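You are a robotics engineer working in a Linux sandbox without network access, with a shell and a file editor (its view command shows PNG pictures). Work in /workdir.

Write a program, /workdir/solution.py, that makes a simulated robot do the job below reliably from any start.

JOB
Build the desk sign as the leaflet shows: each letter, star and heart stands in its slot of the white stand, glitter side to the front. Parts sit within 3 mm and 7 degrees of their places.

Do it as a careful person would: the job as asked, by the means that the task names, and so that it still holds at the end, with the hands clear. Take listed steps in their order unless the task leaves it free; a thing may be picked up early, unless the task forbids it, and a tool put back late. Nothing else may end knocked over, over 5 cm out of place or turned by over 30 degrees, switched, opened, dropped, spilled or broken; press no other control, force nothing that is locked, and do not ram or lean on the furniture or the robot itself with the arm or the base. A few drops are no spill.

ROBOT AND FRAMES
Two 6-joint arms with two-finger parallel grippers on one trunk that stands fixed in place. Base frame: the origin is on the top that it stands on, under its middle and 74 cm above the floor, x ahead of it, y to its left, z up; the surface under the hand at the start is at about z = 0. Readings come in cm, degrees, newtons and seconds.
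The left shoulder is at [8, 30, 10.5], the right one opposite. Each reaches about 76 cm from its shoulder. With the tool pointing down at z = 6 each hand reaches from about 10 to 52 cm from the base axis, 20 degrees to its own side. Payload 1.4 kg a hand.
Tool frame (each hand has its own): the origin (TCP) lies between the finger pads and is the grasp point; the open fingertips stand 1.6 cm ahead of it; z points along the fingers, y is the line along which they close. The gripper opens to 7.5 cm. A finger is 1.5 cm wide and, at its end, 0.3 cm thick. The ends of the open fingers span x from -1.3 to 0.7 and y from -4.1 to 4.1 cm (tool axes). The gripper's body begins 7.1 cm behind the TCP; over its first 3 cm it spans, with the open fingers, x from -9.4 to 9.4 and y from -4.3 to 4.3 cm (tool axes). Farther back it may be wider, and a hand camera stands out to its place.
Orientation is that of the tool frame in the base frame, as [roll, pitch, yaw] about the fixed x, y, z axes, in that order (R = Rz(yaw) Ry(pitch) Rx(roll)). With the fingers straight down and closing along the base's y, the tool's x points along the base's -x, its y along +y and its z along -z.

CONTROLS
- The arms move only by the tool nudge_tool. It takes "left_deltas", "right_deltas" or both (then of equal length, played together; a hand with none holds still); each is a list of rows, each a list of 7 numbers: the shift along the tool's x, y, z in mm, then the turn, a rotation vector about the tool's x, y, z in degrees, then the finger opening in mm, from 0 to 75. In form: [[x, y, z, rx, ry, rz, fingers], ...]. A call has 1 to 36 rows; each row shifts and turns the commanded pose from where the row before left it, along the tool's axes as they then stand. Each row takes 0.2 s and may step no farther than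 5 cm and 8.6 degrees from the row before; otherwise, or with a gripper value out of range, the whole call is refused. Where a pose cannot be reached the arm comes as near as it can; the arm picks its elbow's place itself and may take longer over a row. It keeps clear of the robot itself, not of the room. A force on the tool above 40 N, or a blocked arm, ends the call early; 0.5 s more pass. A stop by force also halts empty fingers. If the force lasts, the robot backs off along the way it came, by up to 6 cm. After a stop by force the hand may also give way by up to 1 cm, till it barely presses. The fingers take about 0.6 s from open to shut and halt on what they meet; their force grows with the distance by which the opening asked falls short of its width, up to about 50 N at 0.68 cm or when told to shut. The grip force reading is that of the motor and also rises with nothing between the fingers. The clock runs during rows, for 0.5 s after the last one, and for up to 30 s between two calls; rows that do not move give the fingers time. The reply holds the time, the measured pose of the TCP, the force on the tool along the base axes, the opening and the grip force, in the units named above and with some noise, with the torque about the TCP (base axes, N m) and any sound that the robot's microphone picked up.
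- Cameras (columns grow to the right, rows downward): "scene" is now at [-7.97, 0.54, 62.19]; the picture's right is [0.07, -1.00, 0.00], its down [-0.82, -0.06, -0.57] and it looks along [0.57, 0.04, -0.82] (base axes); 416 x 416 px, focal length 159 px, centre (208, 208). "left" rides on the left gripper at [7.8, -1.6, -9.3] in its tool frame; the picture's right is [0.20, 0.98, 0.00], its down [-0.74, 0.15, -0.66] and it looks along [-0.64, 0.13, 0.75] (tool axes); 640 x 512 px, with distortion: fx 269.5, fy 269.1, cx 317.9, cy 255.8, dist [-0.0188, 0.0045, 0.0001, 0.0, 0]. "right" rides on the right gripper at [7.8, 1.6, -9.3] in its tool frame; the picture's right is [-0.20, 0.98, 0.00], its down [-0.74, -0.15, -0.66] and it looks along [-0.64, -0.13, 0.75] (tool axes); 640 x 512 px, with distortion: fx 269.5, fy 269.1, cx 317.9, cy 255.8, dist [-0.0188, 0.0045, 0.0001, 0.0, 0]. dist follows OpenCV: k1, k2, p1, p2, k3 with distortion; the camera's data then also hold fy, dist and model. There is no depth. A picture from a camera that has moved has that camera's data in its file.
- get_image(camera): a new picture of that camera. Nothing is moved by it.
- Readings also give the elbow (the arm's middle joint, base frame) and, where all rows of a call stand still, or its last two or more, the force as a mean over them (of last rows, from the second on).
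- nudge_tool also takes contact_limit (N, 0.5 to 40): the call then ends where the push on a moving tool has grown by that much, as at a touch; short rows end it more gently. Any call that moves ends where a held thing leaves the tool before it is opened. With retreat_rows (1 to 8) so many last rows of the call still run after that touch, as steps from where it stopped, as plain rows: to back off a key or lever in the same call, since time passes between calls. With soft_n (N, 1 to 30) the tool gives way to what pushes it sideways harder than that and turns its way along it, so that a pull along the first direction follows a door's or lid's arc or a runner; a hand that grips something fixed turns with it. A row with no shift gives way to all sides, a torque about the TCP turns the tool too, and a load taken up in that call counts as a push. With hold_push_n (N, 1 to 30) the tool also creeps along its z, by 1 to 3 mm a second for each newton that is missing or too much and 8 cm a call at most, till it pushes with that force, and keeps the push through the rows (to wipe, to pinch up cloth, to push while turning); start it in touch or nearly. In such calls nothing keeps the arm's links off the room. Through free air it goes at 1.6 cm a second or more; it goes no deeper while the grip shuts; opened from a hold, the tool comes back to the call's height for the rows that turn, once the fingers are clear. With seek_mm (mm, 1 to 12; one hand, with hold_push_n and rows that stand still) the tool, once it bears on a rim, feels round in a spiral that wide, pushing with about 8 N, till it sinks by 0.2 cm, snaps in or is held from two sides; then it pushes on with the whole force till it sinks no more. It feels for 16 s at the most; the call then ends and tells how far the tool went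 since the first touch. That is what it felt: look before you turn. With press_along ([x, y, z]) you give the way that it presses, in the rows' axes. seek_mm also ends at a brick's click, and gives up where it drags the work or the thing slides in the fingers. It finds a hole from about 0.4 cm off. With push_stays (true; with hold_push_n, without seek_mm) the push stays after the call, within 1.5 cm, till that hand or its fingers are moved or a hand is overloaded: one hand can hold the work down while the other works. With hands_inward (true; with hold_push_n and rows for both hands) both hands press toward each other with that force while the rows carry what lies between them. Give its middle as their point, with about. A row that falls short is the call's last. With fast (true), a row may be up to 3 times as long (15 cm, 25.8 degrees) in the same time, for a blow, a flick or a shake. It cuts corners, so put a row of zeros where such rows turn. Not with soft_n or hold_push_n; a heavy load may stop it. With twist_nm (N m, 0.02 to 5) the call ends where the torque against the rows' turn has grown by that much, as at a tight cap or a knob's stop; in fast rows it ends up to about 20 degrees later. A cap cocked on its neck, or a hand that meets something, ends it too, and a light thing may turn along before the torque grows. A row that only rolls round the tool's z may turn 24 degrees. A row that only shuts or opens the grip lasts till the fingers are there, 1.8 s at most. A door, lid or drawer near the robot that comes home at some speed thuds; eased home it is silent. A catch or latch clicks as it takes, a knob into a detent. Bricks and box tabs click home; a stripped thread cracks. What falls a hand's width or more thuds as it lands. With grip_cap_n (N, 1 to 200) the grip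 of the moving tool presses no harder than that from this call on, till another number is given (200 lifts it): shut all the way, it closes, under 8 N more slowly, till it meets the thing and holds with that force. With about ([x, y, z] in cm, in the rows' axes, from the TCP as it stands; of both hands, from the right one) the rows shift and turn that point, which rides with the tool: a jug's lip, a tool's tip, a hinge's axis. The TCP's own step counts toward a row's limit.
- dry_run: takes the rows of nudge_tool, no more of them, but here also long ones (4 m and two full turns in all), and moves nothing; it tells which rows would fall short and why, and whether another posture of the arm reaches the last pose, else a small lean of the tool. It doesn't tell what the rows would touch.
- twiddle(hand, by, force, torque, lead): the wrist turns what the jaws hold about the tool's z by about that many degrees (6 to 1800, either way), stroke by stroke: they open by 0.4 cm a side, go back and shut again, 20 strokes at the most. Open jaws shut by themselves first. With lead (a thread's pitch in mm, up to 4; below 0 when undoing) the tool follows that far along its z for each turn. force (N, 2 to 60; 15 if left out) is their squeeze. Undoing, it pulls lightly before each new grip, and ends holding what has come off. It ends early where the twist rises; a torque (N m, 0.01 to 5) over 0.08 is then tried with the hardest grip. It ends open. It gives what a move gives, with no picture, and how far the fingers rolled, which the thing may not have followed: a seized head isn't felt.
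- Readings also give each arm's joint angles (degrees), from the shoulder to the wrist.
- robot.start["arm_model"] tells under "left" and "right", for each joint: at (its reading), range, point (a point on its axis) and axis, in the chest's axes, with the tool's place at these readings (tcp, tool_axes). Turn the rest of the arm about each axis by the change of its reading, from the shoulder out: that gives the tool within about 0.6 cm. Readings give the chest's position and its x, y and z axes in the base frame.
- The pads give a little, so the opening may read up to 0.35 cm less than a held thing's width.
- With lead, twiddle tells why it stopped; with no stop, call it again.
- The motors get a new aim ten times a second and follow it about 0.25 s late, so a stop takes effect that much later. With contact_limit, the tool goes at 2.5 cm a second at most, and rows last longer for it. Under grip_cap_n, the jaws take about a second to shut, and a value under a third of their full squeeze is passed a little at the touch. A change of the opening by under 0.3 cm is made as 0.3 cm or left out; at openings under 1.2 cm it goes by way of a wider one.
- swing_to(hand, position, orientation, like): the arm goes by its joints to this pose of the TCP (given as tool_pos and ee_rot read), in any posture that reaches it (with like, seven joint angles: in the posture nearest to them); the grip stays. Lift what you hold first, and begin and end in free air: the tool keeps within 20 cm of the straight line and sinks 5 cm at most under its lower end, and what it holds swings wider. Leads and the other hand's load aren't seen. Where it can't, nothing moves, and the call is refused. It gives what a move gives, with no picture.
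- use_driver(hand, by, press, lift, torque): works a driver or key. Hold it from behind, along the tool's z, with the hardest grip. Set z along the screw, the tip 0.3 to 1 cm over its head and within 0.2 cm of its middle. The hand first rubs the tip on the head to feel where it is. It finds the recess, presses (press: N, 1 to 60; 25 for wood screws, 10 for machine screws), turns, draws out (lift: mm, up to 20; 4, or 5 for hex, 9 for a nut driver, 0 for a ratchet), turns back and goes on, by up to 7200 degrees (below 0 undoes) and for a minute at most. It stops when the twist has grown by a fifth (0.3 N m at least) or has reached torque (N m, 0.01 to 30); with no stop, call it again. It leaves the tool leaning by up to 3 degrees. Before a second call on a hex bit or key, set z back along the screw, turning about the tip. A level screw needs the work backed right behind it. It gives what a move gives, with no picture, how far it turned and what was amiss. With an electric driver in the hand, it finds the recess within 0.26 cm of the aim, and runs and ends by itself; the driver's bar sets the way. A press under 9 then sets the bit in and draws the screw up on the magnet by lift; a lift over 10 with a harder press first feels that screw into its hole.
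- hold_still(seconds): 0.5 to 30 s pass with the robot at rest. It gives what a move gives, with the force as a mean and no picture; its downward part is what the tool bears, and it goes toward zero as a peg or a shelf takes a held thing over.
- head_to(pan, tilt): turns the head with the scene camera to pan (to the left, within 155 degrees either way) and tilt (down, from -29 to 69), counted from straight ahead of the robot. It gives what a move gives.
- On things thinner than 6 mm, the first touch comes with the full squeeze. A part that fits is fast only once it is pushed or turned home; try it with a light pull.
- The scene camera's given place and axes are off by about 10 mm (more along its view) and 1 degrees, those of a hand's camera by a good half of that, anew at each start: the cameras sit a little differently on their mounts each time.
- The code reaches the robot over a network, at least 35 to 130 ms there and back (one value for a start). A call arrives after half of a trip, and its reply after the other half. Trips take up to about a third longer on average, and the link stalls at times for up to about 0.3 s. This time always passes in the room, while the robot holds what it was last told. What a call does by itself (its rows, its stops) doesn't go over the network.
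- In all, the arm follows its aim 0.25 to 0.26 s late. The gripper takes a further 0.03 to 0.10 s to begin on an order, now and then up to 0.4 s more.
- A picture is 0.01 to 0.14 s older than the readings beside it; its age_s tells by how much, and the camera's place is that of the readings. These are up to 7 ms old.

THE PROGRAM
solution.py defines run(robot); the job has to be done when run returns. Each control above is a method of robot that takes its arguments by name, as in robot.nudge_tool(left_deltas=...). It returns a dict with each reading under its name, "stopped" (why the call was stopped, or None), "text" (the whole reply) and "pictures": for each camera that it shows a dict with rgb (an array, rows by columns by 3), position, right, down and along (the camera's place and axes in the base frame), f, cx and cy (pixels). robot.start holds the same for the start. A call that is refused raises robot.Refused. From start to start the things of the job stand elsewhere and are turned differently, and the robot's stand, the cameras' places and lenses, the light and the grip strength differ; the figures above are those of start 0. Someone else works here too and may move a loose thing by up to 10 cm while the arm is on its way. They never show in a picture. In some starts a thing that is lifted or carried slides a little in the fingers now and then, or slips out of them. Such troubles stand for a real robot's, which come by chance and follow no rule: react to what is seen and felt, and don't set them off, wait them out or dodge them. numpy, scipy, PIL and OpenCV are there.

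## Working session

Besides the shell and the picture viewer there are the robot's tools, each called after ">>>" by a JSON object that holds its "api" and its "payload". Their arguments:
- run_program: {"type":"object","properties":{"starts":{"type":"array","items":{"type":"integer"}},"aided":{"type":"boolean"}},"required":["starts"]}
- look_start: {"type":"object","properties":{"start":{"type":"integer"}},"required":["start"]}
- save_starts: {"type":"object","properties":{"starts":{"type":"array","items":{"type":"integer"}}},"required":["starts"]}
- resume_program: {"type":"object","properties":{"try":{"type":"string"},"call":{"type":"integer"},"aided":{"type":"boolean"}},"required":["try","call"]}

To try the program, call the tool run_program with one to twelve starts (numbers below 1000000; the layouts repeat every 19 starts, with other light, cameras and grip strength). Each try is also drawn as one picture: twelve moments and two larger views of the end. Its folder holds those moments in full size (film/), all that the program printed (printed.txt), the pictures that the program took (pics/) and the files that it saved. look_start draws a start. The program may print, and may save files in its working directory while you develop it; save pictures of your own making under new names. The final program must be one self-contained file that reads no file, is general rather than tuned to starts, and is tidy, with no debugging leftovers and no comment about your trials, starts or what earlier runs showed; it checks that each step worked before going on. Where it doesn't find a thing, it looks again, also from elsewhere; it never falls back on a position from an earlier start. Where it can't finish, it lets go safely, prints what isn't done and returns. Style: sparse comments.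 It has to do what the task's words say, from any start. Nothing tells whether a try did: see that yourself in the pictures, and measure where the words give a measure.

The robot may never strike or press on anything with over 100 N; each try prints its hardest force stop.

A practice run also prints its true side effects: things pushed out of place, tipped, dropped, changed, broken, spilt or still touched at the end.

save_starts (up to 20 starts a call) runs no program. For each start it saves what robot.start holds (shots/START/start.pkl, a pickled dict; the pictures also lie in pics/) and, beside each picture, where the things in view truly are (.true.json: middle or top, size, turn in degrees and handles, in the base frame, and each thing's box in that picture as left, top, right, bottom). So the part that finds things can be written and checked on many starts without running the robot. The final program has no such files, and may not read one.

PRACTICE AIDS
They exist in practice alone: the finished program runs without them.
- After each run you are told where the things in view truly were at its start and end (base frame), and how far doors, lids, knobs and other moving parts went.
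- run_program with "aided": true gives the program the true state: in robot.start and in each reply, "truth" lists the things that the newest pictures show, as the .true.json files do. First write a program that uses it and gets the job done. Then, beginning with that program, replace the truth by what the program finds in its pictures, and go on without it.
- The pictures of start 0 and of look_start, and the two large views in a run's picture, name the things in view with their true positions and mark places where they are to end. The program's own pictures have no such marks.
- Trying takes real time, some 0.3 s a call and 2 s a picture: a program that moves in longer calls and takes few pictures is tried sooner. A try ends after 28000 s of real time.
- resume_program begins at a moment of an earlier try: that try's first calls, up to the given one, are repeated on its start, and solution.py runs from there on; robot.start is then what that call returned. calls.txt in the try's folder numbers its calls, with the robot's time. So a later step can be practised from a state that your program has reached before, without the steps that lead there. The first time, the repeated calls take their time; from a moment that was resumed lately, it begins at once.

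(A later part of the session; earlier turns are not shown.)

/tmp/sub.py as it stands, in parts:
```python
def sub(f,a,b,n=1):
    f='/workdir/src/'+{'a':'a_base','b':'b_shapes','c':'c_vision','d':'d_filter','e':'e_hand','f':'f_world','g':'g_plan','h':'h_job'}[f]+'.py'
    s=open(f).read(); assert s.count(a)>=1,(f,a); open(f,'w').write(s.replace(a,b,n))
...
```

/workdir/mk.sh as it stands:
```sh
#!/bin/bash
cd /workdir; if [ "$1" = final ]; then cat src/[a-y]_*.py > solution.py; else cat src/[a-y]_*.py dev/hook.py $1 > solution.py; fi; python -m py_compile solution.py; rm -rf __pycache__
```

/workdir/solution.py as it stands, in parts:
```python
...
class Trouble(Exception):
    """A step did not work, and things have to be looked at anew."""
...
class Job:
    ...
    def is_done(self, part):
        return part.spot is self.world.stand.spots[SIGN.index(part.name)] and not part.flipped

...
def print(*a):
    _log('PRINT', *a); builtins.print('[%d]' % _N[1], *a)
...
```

View /workdir/z.png

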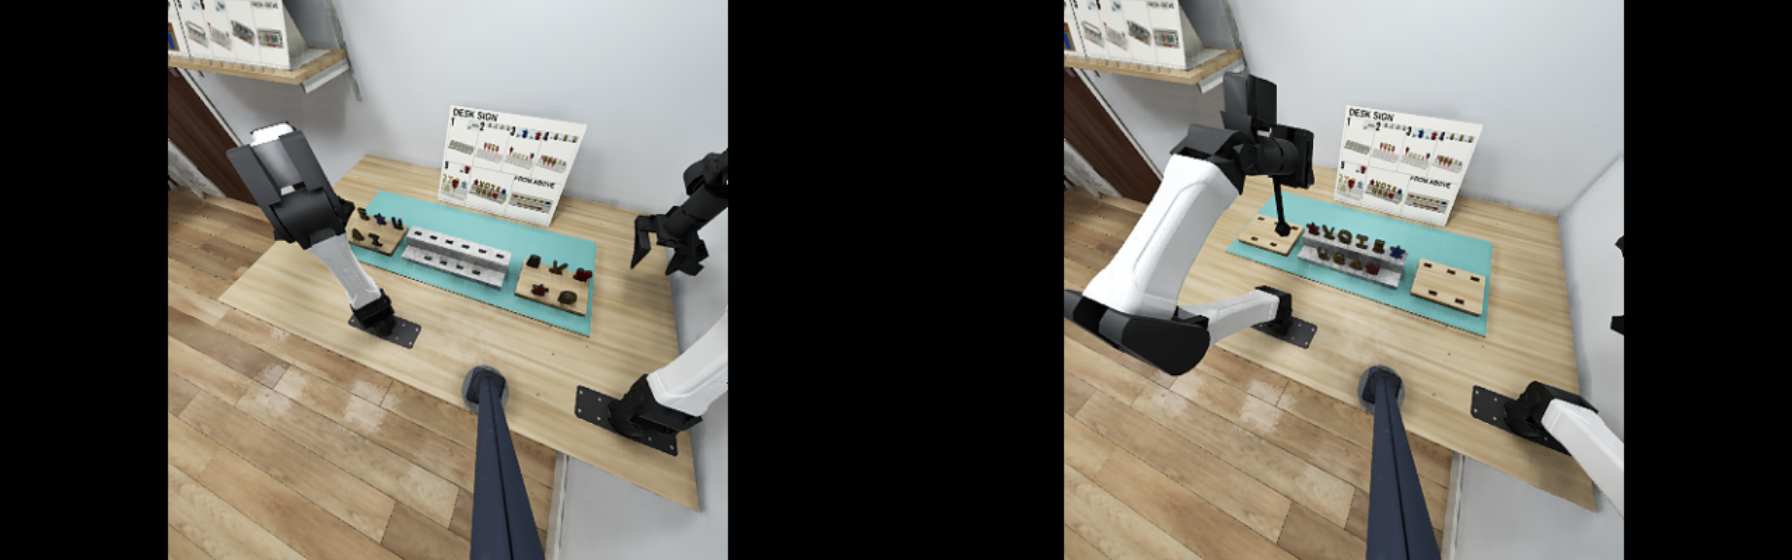

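```bash
cd /workdir; ./mk.sh final; wc -l solution.py; awk 'length>130' solution.py | wc -l; grep -n 'open(\|pickle\|truth\|time\.\|print(' solution.py; python - <<'E'
import ast,collections
s=open('/workdir/solution.py').read();t=ast.parse(s)
uses=collections.Counter()
for n in ast.walk(t):
    if isinstance(n,ast.Name) and isinstance(n.ctx,ast.Load): uses[n.id]+=1
    if isinstance(n,ast.Attribute) and isinstance(n.ctx,ast.Load): uses[n.attr]+=1
for n in ast.walk(t):
    if isinstance(n,(ast.FunctionDef,ast.ClassDef)) and not uses[n.name] and not n.name.startswith('__'): print('def',n.name)
    if isinstance(n,ast.Attribute) and isinstance(n.ctx,ast.Store) and not uses[n.attr]: print('attr',n.attr)
    if isinstance(n,(ast.Import,ast.ImportFrom)):
        for a in n.names:
            if not uses[a.asname or a.name]: print('import',a.name)
    if isinstance(n,ast.FunctionDef):
        st={x.id for x in ast.walk(n) if isinstance(x,ast.Name) and isinstance(x.ctx,ast.Store)}|{a.arg for a in n.args.args}
        ld={x.id for x in ast.walk(n) if isinstance(x,ast.Name) and isinstance(x.ctx,ast.Load)}
        if st-ld-{'_','self'}: print('local',n.name,st-ld-{'_','self'})
for n in t.body:
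    if isinstance(n,ast.Assign):
        for x in ast.walk(n.targets[0]):
            if isinstance(x,ast.Name) and not uses[x.id]: print('const',x.id)
E
grep -n '#' solution.py | grep -v -- '-----' | cut -c1-170; sed -n 1,60p solution.py
```

```text
2336 solution.py
1
2312:                print(f"Looking again: {trouble}.")
2326:            print(f"The hands may not be clear: {trouble}.")
2328:        print("Not done: " + ", ".join(left) + "." if left else "The sign is built.")
def run
const WALL
164:# The parts are dark but glossy: seen at a slant their faces show SHEEN, nearly edge-on GLARE.
190:        self.edges = np.zeros((0, 5, 3))  # point, direction, normals of both faces, (outline only, 0, 0)
246:# Parts are seen from the front, with the origin under the middle of the tab.
324:PAD = np.array([-0.4, 0, 0.25])  # the middle of the fingers' hold, in the tool frame
325:INWARD = np.array([np.sin(20 * DEG), 0, np.cos(20 * DEG)])  # the way in which the wedge-shaped fingers point
399:TONES = np.array([[0.3, 1.2, 0], [0.5, -1.2, 1.2], [0.2, 0, -1.2]], np.float32)  # brightness, two hues
509:        weights = np.maximum(1.4 * np.abs(unit(contrast)), (0.35, 1, 1)).clip(max=1)  # shadows spoil mere brightness
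640:            if label == MAT:  # what is dark but keeps the mat's hue may be a shadow
655:            P = np.array([1e3, 0, 5])  # far outside the picture
1083:SIGN = ("red star", "V", "O", "T", "E", "blue star", "U", "S", "A", "heart")  # in the order of STAND_SLOTS
1273:        for k in range(len(groups) if lost and groups else 1):  # rows of slots can fit one slot off
1476:CRUISE = 12.5  # clears the finished sign
1477:Grip = collections.namedtuple("Grip", "T width cost")  # T is the tool's pose on the part
2191:            if end[2] > 0.68:  # a part that has slid down in the fingers meets the slot's floor early
"""Builds the desk sign: moves each letter, star and heart from its holder into its slot.

Lengths are in cm and angles in radians, unless a name or a call says otherwise.
"""
import collections
import contextlib
import functools
import itertools

import cv2
import numpy as np
from scipy.optimize import linear_sum_assignment
from scipy.spatial.transform import Rotation

DEG = np.pi / 180
HANDS = ("left", "right")


# ---------------------------------------------------------------- poses

def turn(v):
    return cv2.Rodrigues(np.array(v, float))[0]


def turn_of(R):
    return Rotation.from_matrix(R[:3, :3]).as_rotvec()


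def pose(p=(0, 0, 0), R=None):
    T = np.eye(4)
    T[:3, 3] = p
    if R is not None:
        T[:3, :3] = R
    return T


def step(v):
    return pose(v[:3], turn(v[3:6]))


def step_of(T):
    return np.r_[T[:3, 3], turn_of(T)]


def planar(x, y, z, yaw):
    return pose((x, y, z), turn((0, 0, yaw)))


def heading(T, degrees):
    return T[:3, :3] @ (np.cos(degrees * DEG), np.sin(degrees * DEG), 0)


def inv(T):
    return pose(-T[:3, :3].T @ T[:3, 3], T[:3, :3].T)


def is_near(A, B, shift, degrees):
    off = step_of(inv(A) @ B)
    return np.linalg.norm(off[:3]) < shift and np.linalg.norm(off[3:]) < degrees * DEG
```

```bash
cd /workdir; grep -n 'WALL' solution.py; awk 'length>130 {print FILENAME": "FNR": "$0}' src/*.py; sed -n 1,22p src/b_shapes.py; sed -n '/def audit/,$p' src/h_job.py
```

```text
165:WALL, TABLE, MAT, WOOD, WOOD_SIDE, STONE, STONE_SIDE, GLARE, SHEEN, SLOT, SIDE, BACK, GOLD, RED, BLUE = range(15)
src/c_vision.py: 133:         P, D = np.einsum("hij,nj->hni", poses[:, :3, :3], P) + poses[:, None, :3, 3], np.einsum("hij,nj->hni", poses[:, :3, :3], D)


# ---------------------------------------------------------------- shapes

# The parts are dark but glossy: seen at a slant their faces show SHEEN, nearly edge-on GLARE.
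WALL, TABLE, MAT, WOOD, WOOD_SIDE, STONE, STONE_SIDE, GLARE, SHEEN, SLOT, SIDE, BACK, GOLD, RED, BLUE = range(15)
COLOURS = np.array([(190, 190, 190), (195, 168, 125), (120, 180, 178), (196, 172, 137), (108, 100, 74),
                    (178, 175, 178), (104, 108, 108), (165, 160, 150), (85, 85, 80), (54, 52, 52), (52, 50, 50),
                    (36, 31, 23), (60, 44, 13), (52, 15, 13), (23, 31, 62)], np.float32)
UPRIGHT, ABOUT_FACE = pose(R=turn((90 * DEG, 0, 0))), planar(0, 0, 0, np.pi)


def area(loop):
    return np.sum(loop[:, 0] * np.roll(loop[:, 1], -1) - loop[:, 1] * np.roll(loop[:, 0], -1)) / 2


def box(x0, x1, y0, y1):
    return np.array([(x0, y0), (x1, y0), (x1, y1), (x0, y1)], float)


def arc(x, y, rx, ry, start, end, n):
    a = np.linspace(start, end, n) * DEG
    def audit(self):
        """Looks over the sign. A part that doesn't sit right is to be done again."""
        unchecked = [part for part in self.world.parts.values() if self.is_done(part)]
        for part in unchecked:
            part.doubt(spread((0.03, 0.03, 0.15), (1, 1.5, 0)))
        while unchecked:
            view = self.confirm(unchecked[len(unchecked) // 4])
            for part in [part for part in unchecked if borne_out(view.supports[part], 0.55)]:
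                unchecked.remove(part)
                if not is_near(part.spot.T, part.T, 0.3, 7):
                    part.leave()
                    raise Trouble(f"the {part.name} doesn't sit right")
                if back_to_front([self.world.cutout(view, part, part.centre())], part.pose()):
                    part.enter(part.spot, True)
                    raise Trouble(f"the {part.name} faces the back")

    def build(self):
        fresh = False
        while self.troubles < MOST_TROUBLES:
            try:
                if not fresh or self.world.confused or any(thing.astray for thing in self.world.carriers):
                    self.survey()
                    fresh = True
                holder = next((hand for hand in self.hands if hand.part), None)
                if holder:
                    self.deliver(holder)
                elif self.next_parts():
                    self.fetch(self.next_parts())
                else:
                    return self.audit()
            except Trouble as trouble:
                print(f"Looking again: {trouble}.")
                self.troubles, fresh = self.troubles + 1, False
                self.world.confused |= self.troubles % 5 == 0
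                for hand in self.hands:
                    hand.unsure = True

    def finish(self):
        for hand in self.hands:
            with contextlib.suppress(Trouble):
                if hand.part:
                    self.set_down(hand)
        try:
            self.withdraw()
        except Trouble as trouble:
            print(f"The hands may not be clear: {trouble}.")
        left = [name for name, part in self.world.parts.items() if not self.is_done(part)]
        print("Not done: " + ", ".join(left) + "." if left else "The sign is built.")


def run(robot):
    job = Job(robot)
    try:
        job.build()
    finally:
        job.finish()
```

```bash
cd /workdir; ls src dev; cat mk.sh; sed -n 125,140p src/c_vision.py; cat src/h_job.py
```

```text
dev:
an10.py
an11.py
an12.py
an13.py
an14.py
an15.py
an16.py
an17.py
an18.py
an19.py
an2.py
an20.py
an21.py
an3.py
an4.py
an5.py
an6.py
an7.py
an8.py
an9.py
cases.py
col.py
colstat.py
cover.py
cu.py
cu2.py
d1.py
drops.py
drops2.py
e1.py
e2.py
e3.py
e4.py
e5.py
err.py
err2.py
err3.py
ev.py
f3.py
f4.py
f5.py
f6.py
fing.py
fing2.py
fitstand.py
grid.py
hook.py
jumps.py
lens.py
lg.sh
lib.py
mc1.py
mock.py
ok.py
only.py
p1.py
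p2.py
p3.py
p4.py
p5.py
reach.py
rect.pkl
rect.py
res.py
retake.py
retake2.py
rv.py
shares.py
shp.py
shp2.py
shp3.py
slip.py
stat1.py
sub.py
t1.py
t139.py
t2.py
t3.py
t4.py
top.py
top2.py
track.pkl
track.py
track2.pkl
track2.py
vis0.py
x1.py
x2.py
x3.py
x4.py
x5.py
x6.py
x7.py
x8.py
x9.py
xlib.py

src:
a_base.py
b_shapes.py
c_vision.py
d_filter.py
e_hand.py
f_world.py
g_plan.py
h_job.py
#!/bin/bash
cd /workdir; if [ "$1" = final ]; then cat src/[a-y]_*.py > solution.py; else cat src/[a-y]_*.py dev/hook.py $1 > solution.py; fi; python -m py_compile solution.py; rm -rf __pycache__
        a, b, c = (gain[rows, best + k] for k in range(3))
        shift = s[best + 1] + np.clip(0.25 * (a - c) / np.minimum(a - 2 * b + c, -1e-6), -0.25, 0.25)
        clear = np.clip((merit[rows, best] - 0.12) / 0.3, 0, 1) * np.minimum(size / 0.7, 1)
        return u + shift[:, None] * n, n, clear * self.free(u)

    def agreement(self, edges, poses, width):
        """How well the picture's contrast, taken that wide, bears out the edges at each of many poses."""
        P, D, contrast = edges
        P, D = np.einsum("hij,nj->hni", poses[:, :3, :3], P) + poses[:, None, :3, 3], np.einsum("hij,nj->hni", poses[:, :3, :3], D)
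        u, n = self.pixels(P), self.normals(P, D)
        soft = cv2.GaussianBlur(self.tones, (0, 0), width / 2.5)
        a, b = sample(soft, u + width * n), sample(soft, u - width * n)
        gain = np.sum((a - b) / (15 + (a[..., :1] + b[..., :1]) / 2) * contrast, -1) / np.sum(contrast ** 2, -1)
        seen = self.free(u + width * n) & self.free(u - width * n)
        return np.where(seen, np.clip(gain, -0.4, 0.8), 0.25).mean(1)



# ---------------------------------------------------------------- the job

MOST_EFFORTS, MOST_TROUBLES = 30, 30


class Job:
    def __init__(self, robot):
        self.world = World(robot)
        self.hands, self.setbacks, self.current = self.world.hands, [], None
        self.efforts, self.searches, self.troubles = collections.Counter(), collections.defaultdict(Slot), 0

    def partner(self, hand):
        return self.hands[1 - self.hands.index(hand)]

    def route(self, hand, q, opening=None):
        """A way to a posture that keeps clear of all things and that the robot accepts, if there is one."""
        paths = Space(self.world, hand, opening and max(opening, hand.width)).paths(q)
        return next(filter(hand.is_allowed, itertools.islice(paths, 4)), None)

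    def travel(self, hand, q, opening=None):
        path = self.route(hand, q, opening)
        if not path:
            raise Trouble(f"no free path for the {hand.name} hand")
        hand.move(path, opening)

    def rest(self, hand):
        if np.abs(hand.commanded() - REST).max() > 5 * DEG:
            self.travel(hand, REST)

    def lift_clear(self, hand, floor=CRUISE + 2):
        space, start = Space(self.world, hand), hand.commanded()
        height = floor - space.lowest(start)
        if height > 0:
            ups = [start, *(space.raised(start, h) for h in np.linspace(0, height, 6)[1:])]
            hand.move([q for a, b in zip(ups, ups[1:]) for q in hand.line(a, b, 0.8)])

    def withdraw(self):
        """Takes both hands straight up and out of the head camera's way, and notes what they have lost."""
        for hand in sorted(self.hands, key=lambda h: h.part is not None):
            if hand.part:
                hand.set_fingers(0)
                if hand.width < 0.6:
                    hand.part.lose()
                    hand.part = None
            if not hand.part and hand.opening < 2.2:
                hand.set_fingers(max(2.2, hand.width + 1))
            self.lift_clear(hand)
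            self.rest(hand)

    # ------------------------------------------------------------ looking

    def aim(self, target, eye=None, floor=CRUISE - 3, radius=4, suits=lambda camera: True, **wishes):
        """Points the camera of eye, or else of any empty hand, at a place. Gives the hand, if one can get there."""
        spaces = {hand: Space(self.world, hand, alone=eye is None) for hand in self.hands}
        eyes = [eye] if eye else [hand for hand in self.hands if not hand.part]
        options = ((hand, q) for hand, q, camera in viewpoints(eyes, target, self.troubles, **wishes) if suits(camera)
                   and spaces[hand].lowest(q) > floor and spaces[hand].gap(q) > 3 and spaces[hand].sees(camera, target, radius))
        for hand, q in itertools.islice(options, 6):
            if eye is None:
                self.rest(self.partner(hand))
            path = self.route(hand, q)
            if path:
                hand.move(path)
                return hand
        return None

    def look_at(self, target, eye=None, carrier=None, **wishes):
        hand = self.aim(target, eye, **wishes)
        return hand and self.world.see(hand, carrier)

    def survey(self):
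        """Finds the board, the stand and the holders, or checks that they are still in their places."""
        world = self.world
        self.withdraw()
        if world.confused:
            world.forget()
        view = world.picture(None)
        if not world.find(view, world.board, 0.45):
            raise Trouble("the board was not found")
        for thing in world.carriers:
            thing.doubt(spread((0.3, 0.3, 0), (0, 0, 1)))
        supports = world.take_in(view).supports
        wanted = [thing for thing in world.carriers if thing.astray or supports[thing].share < 0.55]
        for thing in wanted:
            world.find(view, thing, 0.55)
        for hand in self.hands if world.confused else ():
            self.rest(self.partner(hand))
            self.locate(world.stand, hand)
        for thing in wanted:
            self.locate(thing)
        world.confused = False
        if any(spot.unseen for spot in world.spots):
            self.identify()

    def locate(self, thing, eye=None):
        """Looks for a thing with a hand's camera: where the head's camera hints at it, then all along the board."""
        world = self.world
        places = [thing.hint] * 2 + [world.board.pose() @ pose((x, 0, 0)) for x in (-28, 0, 28)]
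        for place, (aside, elevation) in zip(places, itertools.cycle(((90, 50), (60, 60)))):
            hand = self.aim(apply(place, (0, 0, 3)), eye, floor=CRUISE + 1, distance=35, elevation=elevation,
                            line=heading(place, aside))
            if hand and world.find(world.picture(hand), thing, 0.7):
                return
        raise Trouble(f"the {thing.name} was not found")

    def identify(self):
        """Finds which part stands in which of the holders' slots, and which way it faces."""
        world = self.world
        spots, parts = [spot for spot in world.spots if spot.unseen], list(world.parts.values())
        costs, doubtful = {spot: [] for spot in spots}, spots
        for aside, elevation, distance in ((90, 45, 29), (70, 35, 24), (110, 35, 24), (90, 45, 20), (60, 45, 29)):
            for holder in world.holders[::-1]:
                centres = [spot.pose()[:3, 3] for spot in doubtful if spot.thing is holder]
                view = centres and self.look_at(np.mean(centres, 0) + (0, 0, 3), carrier=holder, distance=distance,
                                                elevation=elevation, line=heading(holder.pose(), aside))
                for spot in holder.spots if view else ():
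                    costs[spot] += world.misfits(view, spot, parts)
            table = np.array([np.mean(costs[spot] or [np.ones((len(parts), 2))], 0) for spot in spots])
            pairs = list(zip(*linear_sum_assignment(table.min(2))))
            doubtful = [spots[i] for i, k in pairs if table[i, k].min() > np.sort(table[i], None)[1] - 0.02]
            if not doubtful:
                break
        if not all(costs.values()):
            raise Trouble("some slots could not be seen")
        for i, k in pairs:
            spots[i].unseen = False
            parts[k].enter(spots[i], int(table[i, k].argmin()))

    def confirm(self, part):
        """Gives a picture that shows a part in its slot. A part that isn't there counts as lost."""
        views = []
        for elevation in (35, 45, 25):
            view = self.look_at(part.centre(), carrier=part.spot.thing, floor=CRUISE, line=part.pose()[:3, 1],
                                elevation=elevation, unlike=views)
            if view and borne_out(view.supports[part], 0.55):
                return view
            views += [view] if view else []
        part.lose()
        raise Trouble(f"the {part.name} isn't in its slot")

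    def recover(self, part):
        """Searches for a lost part: where the head's camera shows something, where it fell, then everywhere."""
        world, below, tried = self.world, part.centre() * (1, 1, 0) + 2 * UP, []

        def strays(view):
            return sorted(world.strays(view, part), key=lambda place: np.linalg.norm(place - below)) if view else []

        def places():
            seen = strays(world.see(None))
            yield from [*seen[:1], below, *seen[1:4]]
            areas = apply(world.board.pose(), list(itertools.product((0, -30, 30), (12, -8, -26), [0])))
            for area in sorted(areas, key=lambda place: np.linalg.norm(place - below)):
                yield from strays(self.look_at(area, floor=CRUISE + 1, distance=35, elevation=65))[:2]
        self.withdraw()
        for place in places():
            if all(np.linalg.norm(place - other) > 3 for other in tried):
                tried.append(place)
                if self.examine(part, place):
                    return
        self.efforts[part] += 5
        world.dead_ends.clear()
        raise Trouble(f"the {part.name} was not found")

    def examine(self, part, place):
        """Looks at a place from several sides, and tells whether the part lies there."""
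        world, views, cutouts = self.world, [], []
        floor = max(CRUISE - 3, place[2] + 7)
        for elevation, least in ((65, None), (45, None), (45, 0.55), (40, 0.3)):
            view = self.look_at(place, floor=floor, radius=1.8, elevation=elevation, distance=22, unlike=views)
            if not view:
                return False
            if not views:
                near = [(np.linalg.norm(other - place), *other) for other in world.strays(view, part)]
                if min(near, default=[np.inf])[0] > 10:
                    return False
                place = np.array(min(near)[1:])
            views.append(view)
            cutouts.append(world.cutout(view, part, place))
            if least:
                T = world.make_out(part, cutouts, place)
                if purity(cutouts, T) > 0.35 and world.readmit(view, part, T, least):
                    self.look_at(part.centre(), floor=floor, line=part.pose()[:3, 1], distance=20, unlike=[view])
                    return True
        return False

    def inspect(self, hand):
        """Finds how a part sits in the fingers, holding it out to the other hand's camera if need be."""
        world, part, other = self.world, hand.part, self.partner(hand)

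        def measured():
            cutouts, fitted = [], False
            if not part.held_flat():
                view = world.see(hand)
                if world.refit(view, part, [world.cutout(view, part, part.centre())]):
                    return True
            while len(cutouts) < 4 and (view := self.face(part, other, [c.view for c in cutouts])):
                if fitted and borne_out(view.supports[part], 0.75):
                    break
                cutouts.append(world.cutout(view, part, part.centre()))
                fitted = world.refit(view, part, cutouts)
            world.see(hand)
            return fitted
        self.rest(other)
        self.lift_clear(hand, CRUISE)
        if part.held_flat() or not measured():
            for x in np.roll((34, 38, 28), self.efforts[part] // 6):
                self.rest(other)
                self.travel(hand, hand.offering(x))
                if measured():
                    break
            else:
                world.confused = True
        hand.unsure, hand.inspected = False, True
        self.rest(other)

    def face(self, part, eye, unlike):
        """A picture of a held part's face, with no other part behind it."""
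        dark = Boxes(boxes_of(other for other in self.world.parts.values() if other is not part))
        normal, foot, shares = part.pose()[:3, 1], apply(part.pose(), (0, 0, 1.5)), np.linspace(1, 4, 60)

        def suits(camera):
            clear = (dark.gaps(camera + np.outer(shares, foot - camera)) > 2 * shares).all()
            return clear and (abs(unit(foot - camera) @ normal) > 0.75 or not part.held_flat())
        return self.look_at(part.centre(), eye, suits=suits, line=normal, elevation=35, distance=18, unlike=unlike)

    # ------------------------------------------------------------ handling

    def come_over(self, hand, target, check, opening=None):
        """Goes to target(), after a look from a safe height."""
        space, q = Space(self.world, hand), hand.solve(target())[0]
        if space.lowest(q) < CRUISE - 1.5:
            self.travel(hand, space.raised(q, CRUISE - space.lowest(q)), opening)
            check()
        self.travel(hand, hand.solve(target())[0], opening)
        check()

    def settle(self, hand, target, point, tolerance, tries):
        """Brings the tool to target() until a point of it lies within tolerance of its place."""
        for attempt in range(tries):
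            q, spare = hand.solve(target())
            if spare < 1 * DEG:
                raise Trouble(f"the {hand.name} hand can't reach")
            aim = q - (np.mean(hand.lags[-3:], 0) if hand.lags else hand.approach(q)[1])
            hand.move(hand.approach(aim)[0])
            hand.lags.append(np.clip(hand.joints.read - aim, -2.5 * hand.FRICTION, 2.5 * hand.FRICTION))
            miss = inv(target()) @ hand.tool.pose()
            shift, across = target()[:3, :3] @ (apply(miss, point) - point), target()[:3, 1]
            shift = np.array([shift @ np.cross(across, UP), shift @ across, shift[2]])
            if (np.abs(shift) < np.multiply(tolerance, 1 + attempt / 4)).all():
                return

    def close_in(self, hand, part, grip, way, opening):
        """Comes at a part from the direction way, and shuts the fingers on it."""
        world, carrier = self.world, part.spot and part.spot.thing

        def back(distance):
            return pose(distance * way) @ part.pose() @ grip.T

        def miss():
            return (back(0) - hand.tool.pose())[:3, 3]

        def check():
            view = world.see(hand, carrier)
            if not carrier and purity([world.cutout(view, part, part.centre())], part.pose()) < -0.4:
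                raise Trouble(f"the {part.name} isn't where it was")
        clear = standoff(part, back(0), way)
        self.come_over(hand, lambda: back(clear + (0.8 if carrier else 2.5)), check, opening)
        hand.lags = []
        self.settle(hand, lambda: back(clear), np.zeros(3), (0.25, 0.12, 0.6), 3)
        try:
            hand.shift(way * (miss() @ way + (0 if carrier else 0.2)), 0.6)
            check()
            for _ in range(0 if carrier else 3):
                if 0.15 < np.linalg.norm(miss()) < 1:
                    hand.shift(miss(), 0.2)
            if np.linalg.norm(miss()) > 1:
                raise Trouble(f"the {hand.name} hand didn't get to the {part.name}")
            hand.set_fingers(0)
            if abs(hand.width - grip.width + 0.1) > 0.4 + 0.1 * (grip.width - THICKNESS):
                raise Trouble(f"the {part.name} wasn't gripped")
        except Trouble:
            hand.set_fingers(opening)
            hand.shift(way * clear, 0.6)
            raise

    def pick(self, part, hand, side, lean):
        world, grip, holder = self.world, Grip(grasp(side, lean), THICKNESS, 0), part.spot.thing
        q = hand.solve(part.pose() @ grip.T)[0]
        opening = next((w for w in (3.4, 2.8) if Space(world, hand, w, [part], True).gap(q) > 0.6), 2.2)
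        self.rest(self.partner(hand))
        try:
            self.close_in(hand, part, grip, UP, opening)
        except Trouble:
            if not holder.astray:
                self.confirm(part)
            raise
        holder.doubt(spread((0.05, 0.05, 0), (0, 0, 0.3)))
        part.doubt(spread((0.03, 0.05, 0.01), (1.5, 0.5, 1.5)))
        part.hand_to(hand.tool)
        part.align()
        world.see(hand)
        hand.hold(part, unsure=False)
        hand.shift(2.6 * UP, 0.3)
        holder.doubt(spread((0.08, 0.08, 0), (0, 0, 0.5)))
        part.slip(0.02, (0.5, 0.4, 0.4))
        self.check_grip(hand)

    def gather(self, part, hand, grip, opening):
        """Takes up a part that lies loose."""
        self.rest(self.partner(hand))
        try:
            self.close_in(hand, part, grip, -(part.pose() @ grip.T)[:3, :3] @ INWARD, opening)
        except Trouble:
            part.lose()
            raise
        part.place(hand.tool, inv(grip.T), spread(0.03, 0.4))
        hand.hold(part, unsure=True)
        hand.shift(3 * UP, 0.3)
        self.check_grip(hand)

    def hand_over(self, giver):
        world, part, taker = self.world, giver.part, self.partner(giver)
        self.rest(taker)
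        plans = Relay(world, part, self.setbacks).passes(giver)
        grip, q = next((plan for plan in plans if self.route(giver, plan[1])), (None, None))
        if not grip:
            raise Trouble(f"no way was found to pass on the {part.name}")
        self.setbacks.append((part, None, grip))
        self.travel(giver, q)
        self.check_grip(giver)
        part.doubt(spread(0.2, 1.5), pose(part.middle))
        self.look_at(part.centre(), taker, line=part.pose()[:3, 1], distance=19)
        self.close_in(taker, part, grip, -(part.pose() @ grip.T)[:3, :3] @ INWARD, min(grip.width + 1.6, 7.5))
        way = -giver.tool.pose()[:3, :3] @ INWARD
        clear = standoff(part, giver.tool.pose(), way)
        part.place(taker.tool, inv(grip.T), spread(0.03, 0.4))
        taker.hold(part, unsure=True)
        giver.part = None
        giver.set_fingers(min(giver.width + 1.4, 7.5))
        giver.shift((clear + 3) * way, 0.6)
        self.rest(giver)

    def check_grip(self, hand, carrier=None):
        if hand.width < 0.6:
            raise Trouble(f"the {hand.part.name} has slipped out")
        hand.part.slip((0.01, 0, 0.01), (0, 0.15, 0))
        hand.unsure |= missing(self.world.see(hand, carrier).supports[hand.part], 5) and not hand.inspected

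    def place(self, hand, spot, flipped):
        """Feels a part into a slot. If it doesn't go in, it stays in the hand, to be inspected."""
        part, slot, bias = hand.part, self.searches[hand.part, spot], np.zeros(3)

        def above(height):
            return lifted(spot.pose() @ pose(bias) @ inv(spot.T) @ spot.seat(flipped) @ inv(part.T), SLOT_DEPTH + height)

        def check():
            spot.thing.doubt(spread((0.02, 0.02, 0.003), (0.01, 0.01, 0.06)))
            self.check_grip(hand, spot.thing)

        def foot():
            return (inv(spot.pose()) @ part.pose())[:3, 3]
        self.rest(self.partner(hand))
        self.come_over(hand, lambda: above(2), check)
        hand.lags = []
        for _ in range(min(5 + 2 * slot.rounds, 10)):
            if hand.unsure:
                return
            bias[:2] = slot.aim()
            self.settle(hand, lambda: above(0.5), part.T[:3, 3], (0.05, 0.05, 0.3), 1)
            check()
            self.settle(hand, lambda: above(0.5), part.T[:3, 3], (0.05, 0.05, 0.3), 4)
            start = foot()
            hand.shift((max(SLOT_DEPTH - 0.8 - start[2], -1.8)) * UP, 0.15)
            for _ in range(2):
                if 0.2 < foot()[2] < SLOT_DEPTH - 0.17:
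                    hand.shift((-foot()[2] - 0.2) * UP, 0.2)
            end = foot()
            if end[2] > 0.68:  # a part that has slid down in the fingers meets the slot's floor early
                hand.shift((hand.strain() + max(SLOT_DEPTH + 1.3 - end[2], 1)) * UP, 0.3)
            if foot()[2] < SLOT_DEPTH - 0.1:
                del self.searches[part, spot]
                return self.release(hand, spot, flipped)
            hand.unsure = abs(end[2] - SLOT_DEPTH) > 0.2
            if hand.inspected or not hand.unsure:
                slot.missed(start[:2], end[:2])
            spot.thing.doubt(spread((0.08, 0.08, 0), (0, 0, 0.3)))
            part.slip((0.03, 0, 0.03), (0, 0.8, 0))
        slot.widen()
        hand.unsure = True

    def release(self, hand, spot, flipped):
        if abs(hand.strain()) > 0.6:
            hand.shift((hand.strain() - 0.4) * UP, 0.3)
        part, hand.part = hand.part, None
        part.enter(spot, flipped, spread((0.06, 0.06, 0.05), (0.7, 0.7, 2)))
        spot.thing.doubt(spread((0.08, 0.08, 0), (0, 0, 0.3)))
        hand.set_fingers(2.2)
        space, start = Space(self.world, hand), hand.commanded()
        hand.shift(2.5 * UP, 0.4)
        hand.move(hand.line(hand.commanded(), space.raised(start, 5), 0.6))
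        if missing(self.world.see(hand).supports[part]):
            self.confirm(part)

    def set_down(self, hand):
        """Lays what a hand holds on a free piece of the board."""
        self.rest(self.partner(hand))
        space = Space(self.world, hand)
        for x, y in itertools.product((20, 28, 36, 44), np.arange(40, -20, -5) * -hand.gripper.side):
            T = tool_at((x, y, 12), 0, 20 * DEG)
            q, spare = hand.solve(lifted(T, BOARD_TOP + 0.4 - space.lowest(hand.solve(T)[0])))
            if spare > 3 * DEG and space.gap(q) > 0.3 and space.gap(space.raised(q, 1.5)) > 1.7 and self.route(hand, q):
                self.travel(hand, q)
                hand.set_fingers(min(hand.width + 2, 7.5))
                hand.part.lose()
                hand.part = None
                return self.withdraw()
        raise Trouble(f"no room was found to lay down the {hand.part.name}")

    # ------------------------------------------------------------ the whole

    def deliver(self, hand):
        if self.efforts[hand.part] >= MOST_EFFORTS:
            return self.set_down(hand)
        if hand.unsure:
            return self.inspect(hand)
        self.efforts[hand.part] += 1
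        stop, _ = Router(self.world, hand.part, self.setbacks).next_stop(hand, inv(hand.part.T), 0.4)
        return self.place(hand, *stop) if stop else self.hand_over(hand)

    def fetch(self, parts):
        """Takes up the part that is under way, else the first that can be moved."""
        parts = sorted(parts, key=lambda part: part is not self.current)
        for part in itertools.takewhile(lambda part: part.spot, parts):
            grip = Router(self.world, part, self.setbacks).first_grip()
            if grip:
                self.current = part
                self.efforts[part] += 1
                self.setbacks.append((part, (part.spot, part.flipped), grip))
                return self.pick(part, *grip)
        self.current = part = next((part for part in parts if not part.spot), parts[0])
        self.efforts[part] += 1
        if not part.found:
            return self.recover(part)
        self.withdraw()
        for hand, grip, opening in Relay(self.world, part, self.setbacks).ranked_grips():
            T = part.pose() @ grip.T
            path = self.route(hand, hand.solve(T @ pose(-7 * INWARD))[0], opening)
            if path and hand.is_allowed([*path, hand.solve(T @ pose(0.5 * INWARD))[0]]):
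                self.setbacks.append((part, None, grip))
                return self.gather(part, hand, grip, opening)
        self.efforts[part] += 5
        if self.efforts[part] < MOST_EFFORTS:
            self.world.dead_ends.append(part.centre())
            part.lose()
        raise Trouble(f"no way was found to take up the {part.name}")

    def is_done(self, part):
        return part.spot is self.world.stand.spots[SIGN.index(part.name)] and not part.flipped

    def next_parts(self):
        for names in STEPS:
            parts = [self.world.parts[name] for name in names]
            parts = [part for part in parts if not self.is_done(part) and self.efforts[part] < MOST_EFFORTS]
            if parts:
                return parts
        return []

    def audit(self):
        """Looks over the sign. A part that doesn't sit right is to be done again."""
        unchecked = [part for part in self.world.parts.values() if self.is_done(part)]
        for part in unchecked:
            part.doubt(spread((0.03, 0.03, 0.15), (1, 1.5, 0)))
        while unchecked:
            view = self.confirm(unchecked[len(unchecked) // 4])
            for part in [part for part in unchecked if borne_out(view.supports[part], 0.55)]:
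                unchecked.remove(part)
                if not is_near(part.spot.T, part.T, 0.3, 7):
                    part.leave()
                    raise Trouble(f"the {part.name} doesn't sit right")
                if back_to_front([self.world.cutout(view, part, part.centre())], part.pose()):
                    part.enter(part.spot, True)
                    raise Trouble(f"the {part.name} faces the back")

    def build(self):
        fresh = False
        while self.troubles < MOST_TROUBLES:
            try:
                if not fresh or self.world.confused or any(thing.astray for thing in self.world.carriers):
                    self.survey()
                    fresh = True
                holder = next((hand for hand in self.hands if hand.part), None)
                if holder:
                    self.deliver(holder)
                elif self.next_parts():
                    self.fetch(self.next_parts())
                else:
                    return self.audit()
            except Trouble as trouble:
                print(f"Looking again: {trouble}.")
                self.troubles, fresh = self.troubles + 1, False
                self.world.confused |= self.troubles % 5 == 0
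                for hand in self.hands:
                    hand.unsure = True

    def finish(self):
        for hand in self.hands:
            with contextlib.suppress(Trouble):
                if hand.part:
                    self.set_down(hand)
        try:
            self.withdraw()
        except Trouble as trouble:
            print(f"The hands may not be clear: {trouble}.")
        left = [name for name, part in self.world.parts.items() if not self.is_done(part)]
        print("Not done: " + ", ".join(left) + "." if left else "The sign is built.")


def run(robot):
    job = Job(robot)
    try:
        job.build()
    finally:
        job.finish()
```

```bash
cd /workdir/dev; cat sub.py | head -30; python - <<'E'
from sub import *
sub('c', '''        P, D = np.einsum("hij,nj->hni", poses[:, :3, :3], P) + poses[:, None, :3, 3], np.einsum("hij,nj->hni", poses[:, :3, :3], D)
''', '''        P = np.einsum("hij,nj->hni", poses[:, :3, :3], P) + poses[:, None, :3, 3]
        D = np.einsum("hij,nj->hni", poses[:, :3, :3], D)
''')
sub('h', '''        self.hands, self.setbacks, self.current = self.world.hands, [], None
''', '''        self.hands, self.setbacks, self.current, self.audited = self.world.hands, [], None, False
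''')
sub('h', '''                    raise Trouble(f"the {part.name} faces the back")
''', '''                    raise Trouble(f"the {part.name} faces the back")
        self.audited = True
''')
sub('h', '''        left = [name for name, part in self.world.parts.items() if not self.is_done(part)]
        print(''', '''        left = [name for name, part in self.world.parts.items() if not self.is_done(part)]
        left += [] if self.audited else ["the last check of the sign"]
        print(''')
E
cd /workdir; ./mk.sh final; wc -l solution.py; awk 'length>130' solution.py | wc -l; grep -n "open(\|pickle\|imwrite\|truth\|np.load\|np.save" solution.py; grep -n "#" solution.py | wc -l; head -60 solution.py
```

```text
def sub(f,a,b,n=1):
    f='/workdir/src/'+{'a':'a_base','b':'b_shapes','c':'c_vision','d':'d_filter','e':'e_hand','f':'f_world','g':'g_plan','h':'h_job'}[f]+'.py'
    s=open(f).read(); assert s.count(a)>=1,(f,a); open(f,'w').write(s.replace(a,b,n))
def between(f,a,b,new):
    f='/workdir/src/'+{'a':'a_base','b':'b_shapes','c':'c_vision','d':'d_filter','e':'e_hand','f':'f_world','g':'g_plan','h':'h_job'}[f]+'.py'
    s=open(f).read(); i=s.index(a); j=s.index(b,i) if b else len(s); open(f,'w').write(s[:i]+new+s[j:])
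2339 solution.py
0
25
"""Builds the desk sign: moves each letter, star and heart from its holder into its slot.

Lengths are in cm and angles in radians, unless a name or a call says otherwise.
"""
import collections
import contextlib
import functools
import itertools

import cv2
import numpy as np
from scipy.optimize import linear_sum_assignment
from scipy.spatial.transform import Rotation

DEG = np.pi / 180
HANDS = ("left", "right")


# ---------------------------------------------------------------- poses

def turn(v):
    return cv2.Rodrigues(np.array(v, float))[0]


def turn_of(R):
    return Rotation.from_matrix(R[:3, :3]).as_rotvec()


def pose(p=(0, 0, 0), R=None):
    T = np.eye(4)
    T[:3, 3] = p
    if R is not None:
        T[:3, :3] = R
    return T


def step(v):
    return pose(v[:3], turn(v[3:6]))


def step_of(T):
    return np.r_[T[:3, 3], turn_of(T)]


def planar(x, y, z, yaw):
    return pose((x, y, z), turn((0, 0, yaw)))


def heading(T, degrees):
    return T[:3, :3] @ (np.cos(degrees * DEG), np.sin(degrees * DEG), 0)


def inv(T):
    return pose(-T[:3, :3].T @ T[:3, 3], T[:3, :3].T)


def is_near(A, B, shift, degrees):
    off = step_of(inv(A) @ B)
    return np.linalg.norm(off[:3]) < shift and np.linalg.norm(off[3:]) < degrees * DEG
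```

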